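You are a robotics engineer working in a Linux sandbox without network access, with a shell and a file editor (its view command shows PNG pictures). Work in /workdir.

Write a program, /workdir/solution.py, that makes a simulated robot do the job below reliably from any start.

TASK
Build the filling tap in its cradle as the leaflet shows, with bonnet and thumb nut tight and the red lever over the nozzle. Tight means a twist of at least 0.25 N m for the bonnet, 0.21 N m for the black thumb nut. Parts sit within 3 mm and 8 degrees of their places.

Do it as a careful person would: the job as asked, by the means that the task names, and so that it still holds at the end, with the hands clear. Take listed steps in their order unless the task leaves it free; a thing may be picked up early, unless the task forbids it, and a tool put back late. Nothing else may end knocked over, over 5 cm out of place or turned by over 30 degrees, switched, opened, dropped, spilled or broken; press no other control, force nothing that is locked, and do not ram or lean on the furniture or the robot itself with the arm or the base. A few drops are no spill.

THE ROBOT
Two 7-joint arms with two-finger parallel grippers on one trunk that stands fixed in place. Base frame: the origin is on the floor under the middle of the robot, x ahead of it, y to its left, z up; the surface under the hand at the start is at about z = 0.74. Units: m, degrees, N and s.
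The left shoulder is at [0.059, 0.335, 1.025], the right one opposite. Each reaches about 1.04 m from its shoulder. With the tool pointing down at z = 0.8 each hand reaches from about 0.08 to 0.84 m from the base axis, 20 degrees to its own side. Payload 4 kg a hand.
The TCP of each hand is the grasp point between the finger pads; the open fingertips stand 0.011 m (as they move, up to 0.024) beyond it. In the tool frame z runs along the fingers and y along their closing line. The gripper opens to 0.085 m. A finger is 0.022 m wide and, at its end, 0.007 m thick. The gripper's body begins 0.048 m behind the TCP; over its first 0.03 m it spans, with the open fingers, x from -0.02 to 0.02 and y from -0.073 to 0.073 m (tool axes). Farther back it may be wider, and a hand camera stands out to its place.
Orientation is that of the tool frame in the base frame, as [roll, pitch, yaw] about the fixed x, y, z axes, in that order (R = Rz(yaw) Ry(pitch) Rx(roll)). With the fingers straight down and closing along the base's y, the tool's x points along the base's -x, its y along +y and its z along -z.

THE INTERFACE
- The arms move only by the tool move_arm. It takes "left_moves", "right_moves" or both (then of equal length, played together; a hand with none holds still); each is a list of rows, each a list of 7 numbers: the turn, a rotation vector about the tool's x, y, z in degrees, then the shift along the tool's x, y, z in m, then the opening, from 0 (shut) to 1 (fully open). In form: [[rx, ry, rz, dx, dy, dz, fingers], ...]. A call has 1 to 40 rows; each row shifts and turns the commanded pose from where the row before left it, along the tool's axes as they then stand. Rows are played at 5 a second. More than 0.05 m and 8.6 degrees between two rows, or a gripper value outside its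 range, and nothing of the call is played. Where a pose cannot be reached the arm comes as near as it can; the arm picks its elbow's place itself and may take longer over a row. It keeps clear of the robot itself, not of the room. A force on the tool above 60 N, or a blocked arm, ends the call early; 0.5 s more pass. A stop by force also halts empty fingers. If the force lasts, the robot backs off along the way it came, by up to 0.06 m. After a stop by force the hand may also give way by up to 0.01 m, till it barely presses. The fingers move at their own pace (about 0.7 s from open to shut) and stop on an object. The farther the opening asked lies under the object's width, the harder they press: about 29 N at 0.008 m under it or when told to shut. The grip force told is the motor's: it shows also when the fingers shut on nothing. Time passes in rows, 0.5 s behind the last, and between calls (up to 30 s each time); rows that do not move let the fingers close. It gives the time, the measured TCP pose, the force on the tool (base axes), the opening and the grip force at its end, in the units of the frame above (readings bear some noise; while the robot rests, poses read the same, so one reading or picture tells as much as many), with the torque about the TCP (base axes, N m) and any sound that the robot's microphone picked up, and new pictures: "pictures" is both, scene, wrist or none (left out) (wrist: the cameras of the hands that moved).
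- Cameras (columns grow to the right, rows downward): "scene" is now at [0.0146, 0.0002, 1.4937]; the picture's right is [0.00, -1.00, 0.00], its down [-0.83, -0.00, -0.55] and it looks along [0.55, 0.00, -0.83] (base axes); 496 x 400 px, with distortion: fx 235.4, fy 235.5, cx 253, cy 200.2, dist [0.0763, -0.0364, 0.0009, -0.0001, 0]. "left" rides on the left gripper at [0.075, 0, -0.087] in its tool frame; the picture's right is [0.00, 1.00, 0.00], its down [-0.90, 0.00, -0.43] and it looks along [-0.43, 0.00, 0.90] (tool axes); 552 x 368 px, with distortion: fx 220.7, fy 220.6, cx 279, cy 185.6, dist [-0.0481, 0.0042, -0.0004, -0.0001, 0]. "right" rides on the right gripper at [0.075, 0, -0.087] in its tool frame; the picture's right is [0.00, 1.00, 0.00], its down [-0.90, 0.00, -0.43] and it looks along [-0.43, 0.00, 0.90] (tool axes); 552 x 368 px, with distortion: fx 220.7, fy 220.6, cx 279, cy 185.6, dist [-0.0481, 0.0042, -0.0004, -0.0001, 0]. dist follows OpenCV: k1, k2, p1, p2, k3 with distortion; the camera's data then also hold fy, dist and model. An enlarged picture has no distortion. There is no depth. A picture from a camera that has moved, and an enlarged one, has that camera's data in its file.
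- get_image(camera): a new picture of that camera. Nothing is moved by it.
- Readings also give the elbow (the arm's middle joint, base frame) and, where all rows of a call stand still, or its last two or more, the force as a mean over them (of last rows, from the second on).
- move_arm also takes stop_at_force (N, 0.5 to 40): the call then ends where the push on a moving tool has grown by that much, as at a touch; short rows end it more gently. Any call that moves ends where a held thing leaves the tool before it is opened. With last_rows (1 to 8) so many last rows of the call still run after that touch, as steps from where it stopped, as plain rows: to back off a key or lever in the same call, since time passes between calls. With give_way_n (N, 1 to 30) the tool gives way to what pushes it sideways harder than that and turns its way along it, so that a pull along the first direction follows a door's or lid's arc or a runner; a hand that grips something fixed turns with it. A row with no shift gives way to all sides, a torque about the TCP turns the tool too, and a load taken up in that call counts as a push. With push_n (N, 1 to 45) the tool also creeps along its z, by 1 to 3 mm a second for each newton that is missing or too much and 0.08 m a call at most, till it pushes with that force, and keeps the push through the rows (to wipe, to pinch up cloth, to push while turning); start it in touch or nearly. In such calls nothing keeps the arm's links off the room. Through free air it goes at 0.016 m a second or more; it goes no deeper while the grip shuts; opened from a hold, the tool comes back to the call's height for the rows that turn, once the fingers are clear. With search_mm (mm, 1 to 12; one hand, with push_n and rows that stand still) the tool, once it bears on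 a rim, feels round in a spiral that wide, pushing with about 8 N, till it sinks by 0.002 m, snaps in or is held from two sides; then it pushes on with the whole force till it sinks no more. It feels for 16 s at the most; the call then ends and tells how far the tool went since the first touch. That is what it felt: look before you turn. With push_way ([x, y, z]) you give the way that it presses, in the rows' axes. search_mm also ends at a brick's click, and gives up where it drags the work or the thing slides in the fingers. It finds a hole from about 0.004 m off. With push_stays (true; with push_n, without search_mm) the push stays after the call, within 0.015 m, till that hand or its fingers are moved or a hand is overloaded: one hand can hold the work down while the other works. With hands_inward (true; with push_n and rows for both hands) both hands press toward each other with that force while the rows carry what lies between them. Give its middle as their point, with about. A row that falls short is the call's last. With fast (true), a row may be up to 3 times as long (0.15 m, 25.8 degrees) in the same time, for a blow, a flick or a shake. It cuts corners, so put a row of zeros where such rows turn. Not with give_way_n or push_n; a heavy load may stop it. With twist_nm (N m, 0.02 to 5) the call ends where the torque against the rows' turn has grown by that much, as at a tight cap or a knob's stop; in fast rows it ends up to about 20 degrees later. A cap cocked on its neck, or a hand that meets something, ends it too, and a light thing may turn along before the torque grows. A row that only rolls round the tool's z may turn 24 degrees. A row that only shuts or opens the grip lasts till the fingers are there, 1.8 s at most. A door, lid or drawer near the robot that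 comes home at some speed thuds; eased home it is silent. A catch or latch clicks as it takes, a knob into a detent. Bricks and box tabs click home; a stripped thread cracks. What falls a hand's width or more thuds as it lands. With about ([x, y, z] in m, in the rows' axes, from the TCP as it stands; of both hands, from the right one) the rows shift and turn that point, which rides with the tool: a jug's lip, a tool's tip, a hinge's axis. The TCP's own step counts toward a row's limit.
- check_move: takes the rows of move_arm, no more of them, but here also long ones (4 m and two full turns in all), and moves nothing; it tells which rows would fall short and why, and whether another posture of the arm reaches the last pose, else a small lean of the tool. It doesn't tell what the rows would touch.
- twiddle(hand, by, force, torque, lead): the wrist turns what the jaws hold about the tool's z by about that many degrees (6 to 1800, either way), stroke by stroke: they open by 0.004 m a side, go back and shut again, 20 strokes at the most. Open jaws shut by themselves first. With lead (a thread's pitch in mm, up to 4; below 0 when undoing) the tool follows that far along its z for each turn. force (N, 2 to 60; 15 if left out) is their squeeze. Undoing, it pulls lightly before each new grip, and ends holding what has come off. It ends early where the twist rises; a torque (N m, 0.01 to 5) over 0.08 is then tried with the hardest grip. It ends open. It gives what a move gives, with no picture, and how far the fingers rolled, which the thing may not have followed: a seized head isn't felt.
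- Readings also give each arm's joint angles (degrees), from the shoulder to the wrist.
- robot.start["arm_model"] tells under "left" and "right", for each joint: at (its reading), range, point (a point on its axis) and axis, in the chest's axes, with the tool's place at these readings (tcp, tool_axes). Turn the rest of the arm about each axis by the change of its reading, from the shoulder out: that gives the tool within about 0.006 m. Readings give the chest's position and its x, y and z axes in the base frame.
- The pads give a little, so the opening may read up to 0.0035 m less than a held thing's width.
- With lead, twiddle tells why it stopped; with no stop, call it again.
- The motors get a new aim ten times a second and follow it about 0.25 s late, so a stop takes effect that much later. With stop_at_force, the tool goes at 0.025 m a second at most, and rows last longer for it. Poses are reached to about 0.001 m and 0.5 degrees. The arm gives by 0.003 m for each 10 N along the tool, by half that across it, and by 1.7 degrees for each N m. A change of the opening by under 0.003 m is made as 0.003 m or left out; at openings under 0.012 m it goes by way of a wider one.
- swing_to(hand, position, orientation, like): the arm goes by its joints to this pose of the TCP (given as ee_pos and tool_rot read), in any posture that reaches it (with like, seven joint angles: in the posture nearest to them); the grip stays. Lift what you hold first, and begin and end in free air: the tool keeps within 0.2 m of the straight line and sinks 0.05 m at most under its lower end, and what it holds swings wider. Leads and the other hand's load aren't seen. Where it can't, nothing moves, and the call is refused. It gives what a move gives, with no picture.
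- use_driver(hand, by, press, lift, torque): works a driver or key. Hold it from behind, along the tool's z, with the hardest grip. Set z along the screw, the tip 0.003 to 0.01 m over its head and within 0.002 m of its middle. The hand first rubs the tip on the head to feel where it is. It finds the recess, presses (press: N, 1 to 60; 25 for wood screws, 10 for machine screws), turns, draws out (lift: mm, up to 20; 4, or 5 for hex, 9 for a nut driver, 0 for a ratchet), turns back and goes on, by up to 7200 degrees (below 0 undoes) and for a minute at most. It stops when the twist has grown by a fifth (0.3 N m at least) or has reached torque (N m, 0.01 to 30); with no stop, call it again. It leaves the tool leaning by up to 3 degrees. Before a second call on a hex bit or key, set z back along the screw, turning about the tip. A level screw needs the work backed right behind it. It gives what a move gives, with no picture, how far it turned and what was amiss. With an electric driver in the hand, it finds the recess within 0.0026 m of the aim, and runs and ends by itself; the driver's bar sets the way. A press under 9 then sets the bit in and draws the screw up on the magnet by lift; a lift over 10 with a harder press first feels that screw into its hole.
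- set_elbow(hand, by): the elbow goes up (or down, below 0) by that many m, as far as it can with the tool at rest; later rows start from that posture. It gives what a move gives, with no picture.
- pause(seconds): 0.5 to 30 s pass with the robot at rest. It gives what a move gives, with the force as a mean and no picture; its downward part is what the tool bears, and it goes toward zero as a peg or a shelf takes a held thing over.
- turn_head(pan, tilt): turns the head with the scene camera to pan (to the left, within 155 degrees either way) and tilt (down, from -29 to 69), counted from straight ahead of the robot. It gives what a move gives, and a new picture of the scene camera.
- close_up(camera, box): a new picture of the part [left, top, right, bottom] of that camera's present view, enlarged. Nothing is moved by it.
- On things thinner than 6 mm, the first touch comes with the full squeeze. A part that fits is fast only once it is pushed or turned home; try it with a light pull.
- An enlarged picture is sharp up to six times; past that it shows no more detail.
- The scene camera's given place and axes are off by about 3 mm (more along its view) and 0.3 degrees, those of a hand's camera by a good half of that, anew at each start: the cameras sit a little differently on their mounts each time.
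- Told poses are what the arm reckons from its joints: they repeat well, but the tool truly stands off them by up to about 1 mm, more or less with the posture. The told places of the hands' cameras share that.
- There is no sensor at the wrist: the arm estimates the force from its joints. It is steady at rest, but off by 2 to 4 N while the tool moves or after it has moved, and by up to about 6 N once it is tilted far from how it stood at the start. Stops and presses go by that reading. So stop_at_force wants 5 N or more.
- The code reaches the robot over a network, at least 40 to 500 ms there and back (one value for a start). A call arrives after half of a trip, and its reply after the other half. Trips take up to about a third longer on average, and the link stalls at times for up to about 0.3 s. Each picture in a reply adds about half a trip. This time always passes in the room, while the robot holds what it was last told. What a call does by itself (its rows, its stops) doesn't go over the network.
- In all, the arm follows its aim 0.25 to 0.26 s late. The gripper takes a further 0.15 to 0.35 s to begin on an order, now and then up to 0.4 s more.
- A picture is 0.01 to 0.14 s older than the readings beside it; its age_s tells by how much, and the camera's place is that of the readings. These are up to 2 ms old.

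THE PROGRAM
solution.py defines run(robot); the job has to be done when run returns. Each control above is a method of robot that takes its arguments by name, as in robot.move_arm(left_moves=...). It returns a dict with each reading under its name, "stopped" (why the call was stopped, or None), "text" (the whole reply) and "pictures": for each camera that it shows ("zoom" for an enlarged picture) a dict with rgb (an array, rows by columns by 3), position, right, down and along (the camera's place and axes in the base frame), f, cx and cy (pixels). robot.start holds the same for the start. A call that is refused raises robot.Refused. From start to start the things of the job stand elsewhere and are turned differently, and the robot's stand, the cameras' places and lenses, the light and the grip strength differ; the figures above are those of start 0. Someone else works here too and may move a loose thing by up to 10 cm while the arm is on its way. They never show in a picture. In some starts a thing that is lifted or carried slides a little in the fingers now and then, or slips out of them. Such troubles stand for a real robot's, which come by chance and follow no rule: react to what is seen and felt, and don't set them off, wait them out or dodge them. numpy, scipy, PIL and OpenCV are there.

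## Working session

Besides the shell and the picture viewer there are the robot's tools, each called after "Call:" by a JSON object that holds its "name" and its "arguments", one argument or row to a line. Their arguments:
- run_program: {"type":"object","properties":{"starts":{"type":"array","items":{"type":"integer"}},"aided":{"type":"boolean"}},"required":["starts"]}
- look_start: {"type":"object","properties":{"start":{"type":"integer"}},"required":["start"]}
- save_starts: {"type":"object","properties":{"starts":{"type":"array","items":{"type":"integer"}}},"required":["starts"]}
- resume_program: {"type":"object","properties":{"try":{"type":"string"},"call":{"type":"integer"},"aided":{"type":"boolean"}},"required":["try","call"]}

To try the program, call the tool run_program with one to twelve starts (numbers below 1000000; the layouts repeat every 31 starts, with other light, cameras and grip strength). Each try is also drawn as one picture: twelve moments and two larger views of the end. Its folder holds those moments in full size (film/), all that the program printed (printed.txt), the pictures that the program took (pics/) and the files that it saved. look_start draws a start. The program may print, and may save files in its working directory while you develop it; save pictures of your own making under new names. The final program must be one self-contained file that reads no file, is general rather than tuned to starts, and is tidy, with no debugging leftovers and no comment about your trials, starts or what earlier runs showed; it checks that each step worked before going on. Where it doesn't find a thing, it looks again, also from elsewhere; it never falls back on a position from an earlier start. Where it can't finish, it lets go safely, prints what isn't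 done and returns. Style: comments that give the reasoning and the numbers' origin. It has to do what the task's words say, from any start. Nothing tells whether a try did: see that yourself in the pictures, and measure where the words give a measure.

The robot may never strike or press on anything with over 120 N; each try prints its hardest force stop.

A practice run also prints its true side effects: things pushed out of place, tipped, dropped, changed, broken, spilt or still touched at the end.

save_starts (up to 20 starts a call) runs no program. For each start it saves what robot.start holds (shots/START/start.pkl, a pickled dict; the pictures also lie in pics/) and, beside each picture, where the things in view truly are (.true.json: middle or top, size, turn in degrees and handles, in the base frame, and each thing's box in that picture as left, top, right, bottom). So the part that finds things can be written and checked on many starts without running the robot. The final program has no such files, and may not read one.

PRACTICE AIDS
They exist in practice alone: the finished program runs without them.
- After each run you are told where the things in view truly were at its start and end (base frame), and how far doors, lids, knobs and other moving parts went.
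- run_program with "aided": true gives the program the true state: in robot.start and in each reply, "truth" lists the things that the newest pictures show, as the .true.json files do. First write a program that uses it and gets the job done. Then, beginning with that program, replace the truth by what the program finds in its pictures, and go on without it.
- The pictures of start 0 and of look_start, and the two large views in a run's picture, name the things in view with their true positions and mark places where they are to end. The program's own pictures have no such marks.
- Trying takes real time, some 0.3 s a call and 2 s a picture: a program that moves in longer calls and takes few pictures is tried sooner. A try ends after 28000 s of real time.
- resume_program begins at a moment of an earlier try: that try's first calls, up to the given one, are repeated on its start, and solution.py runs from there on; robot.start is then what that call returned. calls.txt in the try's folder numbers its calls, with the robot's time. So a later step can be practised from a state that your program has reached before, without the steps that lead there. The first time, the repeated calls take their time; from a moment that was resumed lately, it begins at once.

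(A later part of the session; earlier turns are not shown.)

Call:
{"name": "run_program", "arguments": {
  "starts": [151,152,153,154,155,156,157,158,159,160]
}}

```text
start 151: the program ran to its end; ended at 950 s after 437 calls; force stops 0; side effects: none; picture: runs/050_start151/film.png
truly, at the start (base frame, m): seat ring middle [0.517, 0.175, 0.766], turned -90.0 degrees; seat ring middle [0.517, 0.12, 0.766], turned -90.0 degrees; ball stem middle [0.612, 0.217, 0.8], turned 138.0 degrees; bonnet gasket middle [0.686, 0.155, 0.76], turned -90.0 degrees; stem packing middle [0.567, -0.174, 0.755], turned -81.0 degrees; gland collar middle [0.554, -0.224, 0.753], turned 113.0 degrees; lever washer middle [0.511, -0.075, 0.759], turned -90.0 degrees; red lever middle [0.511, -0.193, 0.762], turned -90.0 degrees; bonnet middle [0.646, -0.239, 0.762], turned -113.0 degrees; black thumb nut middle [0.747, -0.236, 0.753], turned -97.0 degrees; valve casting middle [0.611, -0.051, 0.796], turned -90.0 degrees; green work board middle [0.601, -0.05, 0.761], turned -90.0 degrees
truly, at the end (base frame, m): seat ring middle [0.611, -0.051, 0.777], turned -91.0 degrees; seat ring middle [0.611, -0.017, 0.777], turned -90.0 degrees; ball stem middle [0.612, -0.034, 0.806], turned 83.0 degrees; bonnet gasket middle [0.612, -0.035, 0.798], turned -119.0 degrees; stem packing middle [0.612, -0.034, 0.822], turned -75.0 degrees; gland collar middle [0.612, -0.034, 0.83], turned 132.0 degrees; lever washer middle [0.612, -0.035, 0.844], turned -167.0 degrees; red lever middle [0.613, -0.09, 0.838], turned -89.0 degrees; bonnet middle [0.612, -0.034, 0.812], turned -96.0 degrees; black thumb nut middle [0.612, -0.035, 0.852], turned -128.0 degrees
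The tap is built.

start 152: the program ran to its end; ended at 1044 s after 504 calls; force stops 0; side effects: none; picture: runs/050_start152/film.png
truly, at the start (base frame, m): seat ring middle [0.567, 0.275, 0.766], turned -90.0 degrees; seat ring middle [0.567, 0.22, 0.766], turned -90.0 degrees; ball stem middle [0.646, 0.309, 0.8], turned 114.0 degrees; bonnet gasket middle [0.736, 0.255, 0.76], turned -90.0 degrees; stem packing middle [0.523, 0.3, 0.755], turned -80.0 degrees; gland collar middle [0.587, 0.033, 0.753], turned 114.0 degrees; lever washer middle [0.561, 0.025, 0.759], turned -90.0 degrees; red lever middle [0.561, -0.093, 0.762], turned -90.0 degrees; bonnet middle [0.757, 0.145, 0.762], turned -116.0 degrees; black thumb nut middle [0.628, -0.087, 0.756], turned -85.0 degrees; valve casting middle [0.661, 0.049, 0.796], turned -90.0 degrees; green work board middle [0.651, 0.05, 0.761], turned -90.0 degrees
truly, at the end (base frame, m): seat ring middle [0.662, 0.047, 0.777], turned -91.0 degrees; seat ring middle [0.661, 0.082, 0.777], turned -91.0 degrees; ball stem middle [0.661, 0.064, 0.806], turned 83.0 degrees; bonnet gasket middle [0.662, 0.064, 0.798], turned -107.0 degrees; stem packing middle [0.662, 0.064, 0.822], turned -106.0 degrees; gland collar middle [0.661, 0.064, 0.83], turned 83.0 degrees; lever washer middle [0.662, 0.064, 0.844], turned -86.0 degrees; red lever middle [0.662, 0.008, 0.838], turned -89.0 degrees; bonnet middle [0.661, 0.064, 0.812], turned -157.0 degrees; black thumb nut middle [0.661, 0.063, 0.852], turned -76.0 degrees; blue water sample middle [0.447, -0.695, 0.754], turned -178.0 degrees
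The blue seat ring: it slipped out of the fingers.
The red lever: it slipped out of the fingers.
The tap is built.

start 153: the program ran to its end; ended at 924 s after 414 calls; force stops 0; side effects: none; picture: runs/050_start153/film.png
truly, at the start (base frame, m): seat ring middle [0.567, 0.125, 0.766], turned -90.0 degrees; seat ring middle [0.567, 0.07, 0.766], turned -90.0 degrees; ball stem middle [0.61, 0.168, 0.8], turned 145.0 degrees; bonnet gasket middle [0.736, 0.105, 0.76], turned -90.0 degrees; stem packing middle [0.716, 0.168, 0.755], turned 59.0 degrees; gland collar middle [0.528, -0.273, 0.753], turned -72.0 degrees; lever washer middle [0.561, -0.125, 0.759], turned -90.0 degrees; red lever middle [0.561, -0.243, 0.762], turned -90.0 degrees; bonnet middle [0.778, -0.071, 0.762], turned -178.0 degrees; black thumb nut middle [0.652, -0.285, 0.756], turned 51.0 degrees; valve casting middle [0.661, -0.101, 0.796], turned -90.0 degrees; green work board middle [0.651, -0.1, 0.761], turned -90.0 degrees
truly, at the end (base frame, m): seat ring middle [0.66, -0.068, 0.777], turned -90.0 degrees; seat ring middle [0.661, -0.101, 0.777], turned -89.0 degrees; ball stem middle [0.661, -0.085, 0.806], turned 83.0 degrees; bonnet gasket middle [0.66, -0.084, 0.798], turned -60.0 degrees; stem packing middle [0.661, -0.085, 0.822], turned 104.0 degrees; gland collar middle [0.661, -0.085, 0.83], turned -43.0 degrees; lever washer middle [0.66, -0.085, 0.844], turned -102.0 degrees; red lever middle [0.661, -0.14, 0.838], turned -89.0 degrees; bonnet middle [0.661, -0.084, 0.812], turned -156.0 degrees; black thumb nut middle [0.66, -0.086, 0.852], turned -12.0 degrees
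The tap is built.

start 154: the program ran to its end; ended at 1138 s after 534 calls; force stops 0; side effects: none; picture: runs/050_start154/film.png
truly, at the start (base frame, m): seat ring middle [0.567, 0.275, 0.766], turned -90.0 degrees; seat ring middle [0.567, 0.22, 0.766], turned -90.0 degrees; ball stem middle [0.587, 0.142, 0.8], turned -57.0 degrees; bonnet gasket middle [0.736, 0.255, 0.76], turned -90.0 degrees; stem packing middle [0.577, 0.318, 0.755], turned 176.0 degrees; gland collar middle [0.527, -0.054, 0.753], turned -150.0 degrees; lever washer middle [0.561, 0.025, 0.759], turned -90.0 degrees; red lever middle [0.561, -0.093, 0.762], turned -90.0 degrees; bonnet middle [0.741, 0.104, 0.762], turned 178.0 degrees; black thumb nut middle [0.785, 0.03, 0.756], turned -161.0 degrees; valve casting middle [0.661, 0.049, 0.796], turned -90.0 degrees; green work board middle [0.651, 0.05, 0.761], turned -90.0 degrees
truly, at the end (base frame, m): seat ring middle [0.662, 0.047, 0.777], turned -91.0 degrees; seat ring middle [0.661, 0.081, 0.777], turned -91.0 degrees; ball stem middle [0.662, 0.064, 0.806], turned -101.0 degrees; bonnet gasket middle [0.662, 0.064, 0.798], turned -105.0 degrees; stem packing middle [0.662, 0.064, 0.822], turned -136.0 degrees; gland collar middle [0.662, 0.063, 0.83], turned 180.0 degrees; lever washer middle [0.662, 0.063, 0.844], turned -139.0 degrees; red lever middle [0.66, 0.008, 0.838], turned -92.0 degrees; bonnet middle [0.662, 0.064, 0.812], turned 84.0 degrees; black thumb nut middle [0.662, 0.063, 0.852], turned 94.0 degrees; valve casting middle [0.661, 0.048, 0.796], turned -91.0 degrees; green work board middle [0.652, 0.05, 0.761], turned -90.0 degrees; tap leaflet middle [0.92, -0.005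, 0.873], turned -89.0 degrees; blue water sample middle [0.447, -0.695, 0.754], turned -178.0 degrees
The black thumb nut: it turns on and on without getting tight.
The tap is not finished: the time is over.

start 155: the program ran to its end; ended at 945 s after 426 calls; force stops 0; side effects: none; picture: runs/050_start155/film.png
truly, at the start (base frame, m): seat ring middle [0.567, 0.175, 0.766], turned -90.0 degrees; seat ring middle [0.567, 0.12, 0.766], turned -90.0 degrees; ball stem middle [0.524, -0.024, 0.8], turned -154.0 degrees; bonnet gasket middle [0.736, 0.155, 0.76], turned -90.0 degrees; stem packing middle [0.513, 0.053, 0.755], turned 12.0 degrees; gland collar middle [0.623, 0.099, 0.753], turned -84.0 degrees; lever washer middle [0.561, -0.075, 0.759], turned -90.0 degrees; red lever middle [0.561, -0.193, 0.762], turned -90.0 degrees; bonnet middle [0.679, -0.244, 0.762], turned -116.0 degrees; black thumb nut middle [0.736, -0.079, 0.756], turned 123.0 degrees; valve casting middle [0.661, -0.051, 0.796], turned -90.0 degrees; green work board middle [0.651, -0.05, 0.761], turned -90.0 degrees
truly, at the end (base frame, m): seat ring middle [0.662, -0.052, 0.777], turned -90.0 degrees; seat ring middle [0.662, -0.018, 0.777], turned -91.0 degrees; ball stem middle [0.661, -0.035, 0.806], turned -97.0 degrees; bonnet gasket middle [0.661, -0.035, 0.798], turned -78.0 degrees; stem packing middle [0.661, -0.035, 0.822], turned -7.0 degrees; gland collar middle [0.661, -0.036, 0.83], turned -176.0 degrees; lever washer middle [0.661, -0.036, 0.844], turned -139.0 degrees; red lever middle [0.662, -0.091, 0.838], turned -89.0 degrees; bonnet middle [0.661, -0.035, 0.812], turned -96.0 degrees; black thumb nut middle [0.661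, -0.036, 0.852], turned 105.0 degrees
The tap is built.

start 156: the program ran to its end; ended at 1109 s after 456 calls; force stops 0; side effects: none; picture: runs/050_start156/film.png
truly, at the start (base frame, m): seat ring middle [0.617, 0.325, 0.766], turned -90.0 degrees; seat ring middle [0.617, 0.27, 0.766], turned -90.0 degrees; ball stem middle [0.561, 0.451, 0.752], turned -1.0 degrees; bonnet gasket middle [0.786, 0.305, 0.76], turned -90.0 degrees; stem packing middle [0.714, 0.36, 0.755], turned 146.0 degrees; gland collar middle [0.67, 0.362, 0.753], turned 76.0 degrees; lever washer middle [0.611, 0.075, 0.759], turned -90.0 degrees; red lever middle [0.611, -0.043, 0.762], turned -90.0 degrees; bonnet middle [0.826, 0.104, 0.762], turned 9.0 degrees; black thumb nut middle [0.812, -0.055, 0.756], turned -7.0 degrees
truly, at the end (base frame, m): seat ring middle [0.711, 0.132, 0.777], turned -90.0 degrees; seat ring middle [0.712, 0.098, 0.777], turned -90.0 degrees; ball stem middle [0.711, 0.115, 0.806], turned -98.0 degrees; bonnet gasket middle [0.712, 0.115, 0.798], turned -105.0 degrees; stem packing middle [0.711, 0.115, 0.822], turned 64.0 degrees; gland collar middle [0.711, 0.114, 0.83], turned 117.0 degrees; lever washer middle [0.712, 0.114, 0.844], turned -89.0 degrees; red lever middle [0.712, 0.059, 0.838], turned -90.0 degrees; bonnet middle [0.711, 0.115, 0.812], turned -35.0 degrees; black thumb nut middle [0.711, 0.114, 0.852], turned -47.0 degrees; blue water sample middle [0.496, -0.645, 0.754], turned -178.0 degrees; brown sample box left front ear middle [0.409, -0.732, 0.741], turned to -0.0 degrees (shut 90.0, open 0.0)
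truly, parts that move: brown sample box left front ear turns from 90 (shut) to 0 (open) degrees: -0 at the start, -0 to -0 on the way, -0 at the end
The tap is built.

start 157: the program ran to its end; ended at 1108 s after 449 calls; force stops 0; side effects: none; picture: runs/050_start157/film.png
truly, at the start (base frame, m): seat ring middle [0.617, 0.275, 0.766], turned -90.0 degrees; seat ring middle [0.617, 0.22, 0.766], turned -90.0 degrees; ball stem middle [0.664, 0.216, 0.8], turned -4.0 degrees; bonnet gasket middle [0.786, 0.255, 0.76], turned -90.0 degrees; stem packing middle [0.567, 0.072, 0.755], turned -63.0 degrees; gland collar middle [0.564, 0.131, 0.753], turned -131.0 degrees; lever washer middle [0.611, 0.025, 0.759], turned -90.0 degrees; red lever middle [0.611, -0.093, 0.762], turned -90.0 degrees; bonnet middle [0.807, -0.072, 0.762], turned -3.0 degrees; black thumb nut middle [0.693, -0.085, 0.756], turned -78.0 degrees; valve casting middle [0.711, 0.049, 0.796], turned -90.0 degrees; green work board middle [0.701, 0.05, 0.761], turned -90.0 degrees
truly, at the end (base frame, m): seat ring middle [0.713, 0.081, 0.777], turned -91.0 degrees; seat ring middle [0.711, 0.047, 0.777], turned -90.0 degrees; ball stem middle [0.712, 0.064, 0.806], turned 83.0 degrees; bonnet gasket middle [0.713, 0.065, 0.798], turned -91.0 degrees; stem packing middle [0.712, 0.064, 0.822], turned -45.0 degrees; gland collar middle [0.712, 0.064, 0.83], turned -129.0 degrees; lever washer middle [0.712, 0.063, 0.844], turned -105.0 degrees; red lever middle [0.713, 0.008, 0.838], turned -89.0 degrees; bonnet middle [0.712, 0.064, 0.812], turned 23.0 degrees; black thumb nut middle [0.712, 0.063, 0.852], turned -157.0 degrees; blue water sample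 middle [0.497, -0.695, 0.754], turned -178.0 degrees
The ball stem: it slipped out of the fingers.
The ball stem: it is not where it was seen before.
The tap is built.

start 158: the program ran to its end; ended at 1257 s after 597 calls; force stops 0; side effects: none; picture: runs/050_start158/film.png
truly, at the start (base frame, m): seat ring middle [0.567, 0.275, 0.766], turned -90.0 degrees; seat ring middle [0.567, 0.22, 0.766], turned -90.0 degrees; ball stem middle [0.595, 0.318, 0.8], turned -112.0 degrees; bonnet gasket middle [0.736, 0.255, 0.76], turned -90.0 degrees; stem packing middle [0.558, 0.178, 0.755], turned 41.0 degrees; gland collar middle [0.519, 0.103, 0.753], turned -89.0 degrees; lever washer middle [0.561, 0.025, 0.759], turned -90.0 degrees; red lever middle [0.561, -0.093, 0.762], turned -90.0 degrees; bonnet middle [0.763, -0.028, 0.762], turned -23.0 degrees; black thumb nut middle [0.733, 0.066, 0.756], turned 95.0 degrees; valve casting middle [0.661, 0.049, 0.796], turned -90.0 degrees; green work board middle [0.651, 0.05, 0.761], turned -90.0 degrees
truly, at the end (base frame, m): seat ring middle [0.662, 0.048, 0.777], turned -90.0 degrees; seat ring middle [0.661, 0.082, 0.777], turned -91.0 degrees; ball stem middle [0.662, 0.065, 0.806], turned -97.0 degrees; bonnet gasket middle [0.662, 0.065, 0.798], turned -107.0 degrees; stem packing middle [0.662, 0.065, 0.822], turned 81.0 degrees; gland collar middle [0.662, 0.065, 0.83], turned -91.0 degrees; lever washer middle [0.662, 0.065, 0.844], turned -131.0 degrees; red lever middle [0.662, 0.009, 0.838], turned -89.0 degrees; bonnet middle [0.661, 0.065, 0.812], turned 24.0 degrees; black thumb nut middle [0.662, 0.064, 0.852], turned 0.0 degrees; blue water sample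 middle [0.447, -0.695, 0.754], turned -178.0 degrees
The bonnet: the fingers closed to 0 mm, not to 44 mm.
The black thumb nut: it turns on and on without getting tight.
The tap is built.

start 159: the program ran to its end; ended at 1076 s after 413 calls; force stops 0; side effects: none; picture: runs/050_start159/film.png
truly, at the start (base frame, m): seat ring middle [0.517, 0.275, 0.766], turned -90.0 degrees; seat ring middle [0.517, 0.22, 0.766], turned -90.0 degrees; ball stem middle [0.568, 0.202, 0.8], turned 83.0 degrees; bonnet gasket middle [0.686, 0.255, 0.76], turned -90.0 degrees; stem packing middle [0.47, 0.128, 0.755], turned 178.0 degrees; gland collar middle [0.544, 0.049, 0.753], turned 76.0 degrees; lever washer middle [0.511, 0.025, 0.759], turned -90.0 degrees; red lever middle [0.511, -0.093, 0.762], turned -90.0 degrees; bonnet middle [0.719, -0.15, 0.762], turned -12.0 degrees; black thumb nut middle [0.596, -0.155, 0.756], turned -90.0 degrees; valve casting middle [0.611, 0.049, 0.796], turned -90.0 degrees; green work board middle [0.601, 0.05, 0.761], turned -90.0 degrees
truly, at the end (base frame, m): seat ring middle [0.611, 0.047, 0.777], turned -91.0 degrees; seat ring middle [0.611, 0.081, 0.777], turned -90.0 degrees; ball stem middle [0.611, 0.064, 0.806], turned 84.0 degrees; bonnet gasket middle [0.612, 0.064, 0.798], turned -119.0 degrees; stem packing middle [0.611, 0.064, 0.822], turned 173.0 degrees; gland collar middle [0.611, 0.064, 0.83], turned -151.0 degrees; lever washer middle [0.611, 0.064, 0.844], turned -140.0 degrees; red lever middle [0.612, 0.008, 0.838], turned -89.0 degrees; bonnet middle [0.611, 0.064, 0.812], turned 83.0 degrees; black thumb nut middle [0.611, 0.063, 0.852], turned -133.0 degrees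; blue water sample middle [0.396, -0.695, 0.754], turned -178.0 degrees
The tap is built.

start 160: the program ran to its end; ended at 897 s after 402 calls; force stops 0; side effects: none; picture: runs/050_start160/film.png
truly, at the start (base frame, m): seat ring middle [0.567, 0.175, 0.766], turned -90.0 degrees; seat ring middle [0.567, 0.12, 0.766], turned -90.0 degrees; ball stem middle [0.516, 0.062, 0.8], turned 167.0 degrees; bonnet gasket middle [0.736, 0.155, 0.76], turned -90.0 degrees; stem packing middle [0.61, 0.207, 0.755], turned -54.0 degrees; gland collar middle [0.529, -0.052, 0.753], turned -51.0 degrees; lever washer middle [0.561, -0.075, 0.759], turned -90.0 degrees; red lever middle [0.561, -0.193, 0.762], turned -90.0 degrees; bonnet middle [0.75, -0.093, 0.762], turned -85.0 degrees; black thumb nut middle [0.761, -0.008, 0.756], turned 29.0 degrees; valve casting middle [0.661, -0.051, 0.796], turned -90.0 degrees; green work board middle [0.651, -0.05, 0.761], turned -90.0 degrees
truly, at the end (base frame, m): seat ring middle [0.661, -0.053, 0.777], turned -91.0 degrees; seat ring middle [0.661, -0.019, 0.777], turned -90.0 degrees; ball stem middle [0.662, -0.036, 0.806], turned 83.0 degrees; bonnet gasket middle [0.662, -0.035, 0.798], turned -75.0 degrees; stem packing middle [0.662, -0.036, 0.822], turned 10.0 degrees; gland collar middle [0.662, -0.036, 0.83], turned -38.0 degrees; lever washer middle [0.663, -0.036, 0.844], turned -129.0 degrees; red lever middle [0.663, -0.091, 0.838], turned -89.0 degrees; bonnet middle [0.662, -0.035, 0.812], turned -36.0 degrees; black thumb nut middle [0.662, -0.037, 0.852], turned -26.0 degrees
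The tap is built.
```

```bash
cd /workdir && cp /tmp/solution_050.py solution.py && python3 -m py_compile solution.py && rm -rf __pycache__; grep -c OutOfTime solution.py; tail -n 12 solution.py
```

```text
0

def run(robot):
    job = Job(robot)
    try:
        job.work()
        print("The tap is built.")
    except (Trouble, robot.Refused) as trouble:
        missing = ", ".join(part.name for part in job.parts if not part.built) or "none"
        print(f"The tap is not finished: {trouble}. Parts that are not in it: {missing}.")
    with suppress(Trouble, robot.Refused):
        job.recover()
        job.use(None)
```

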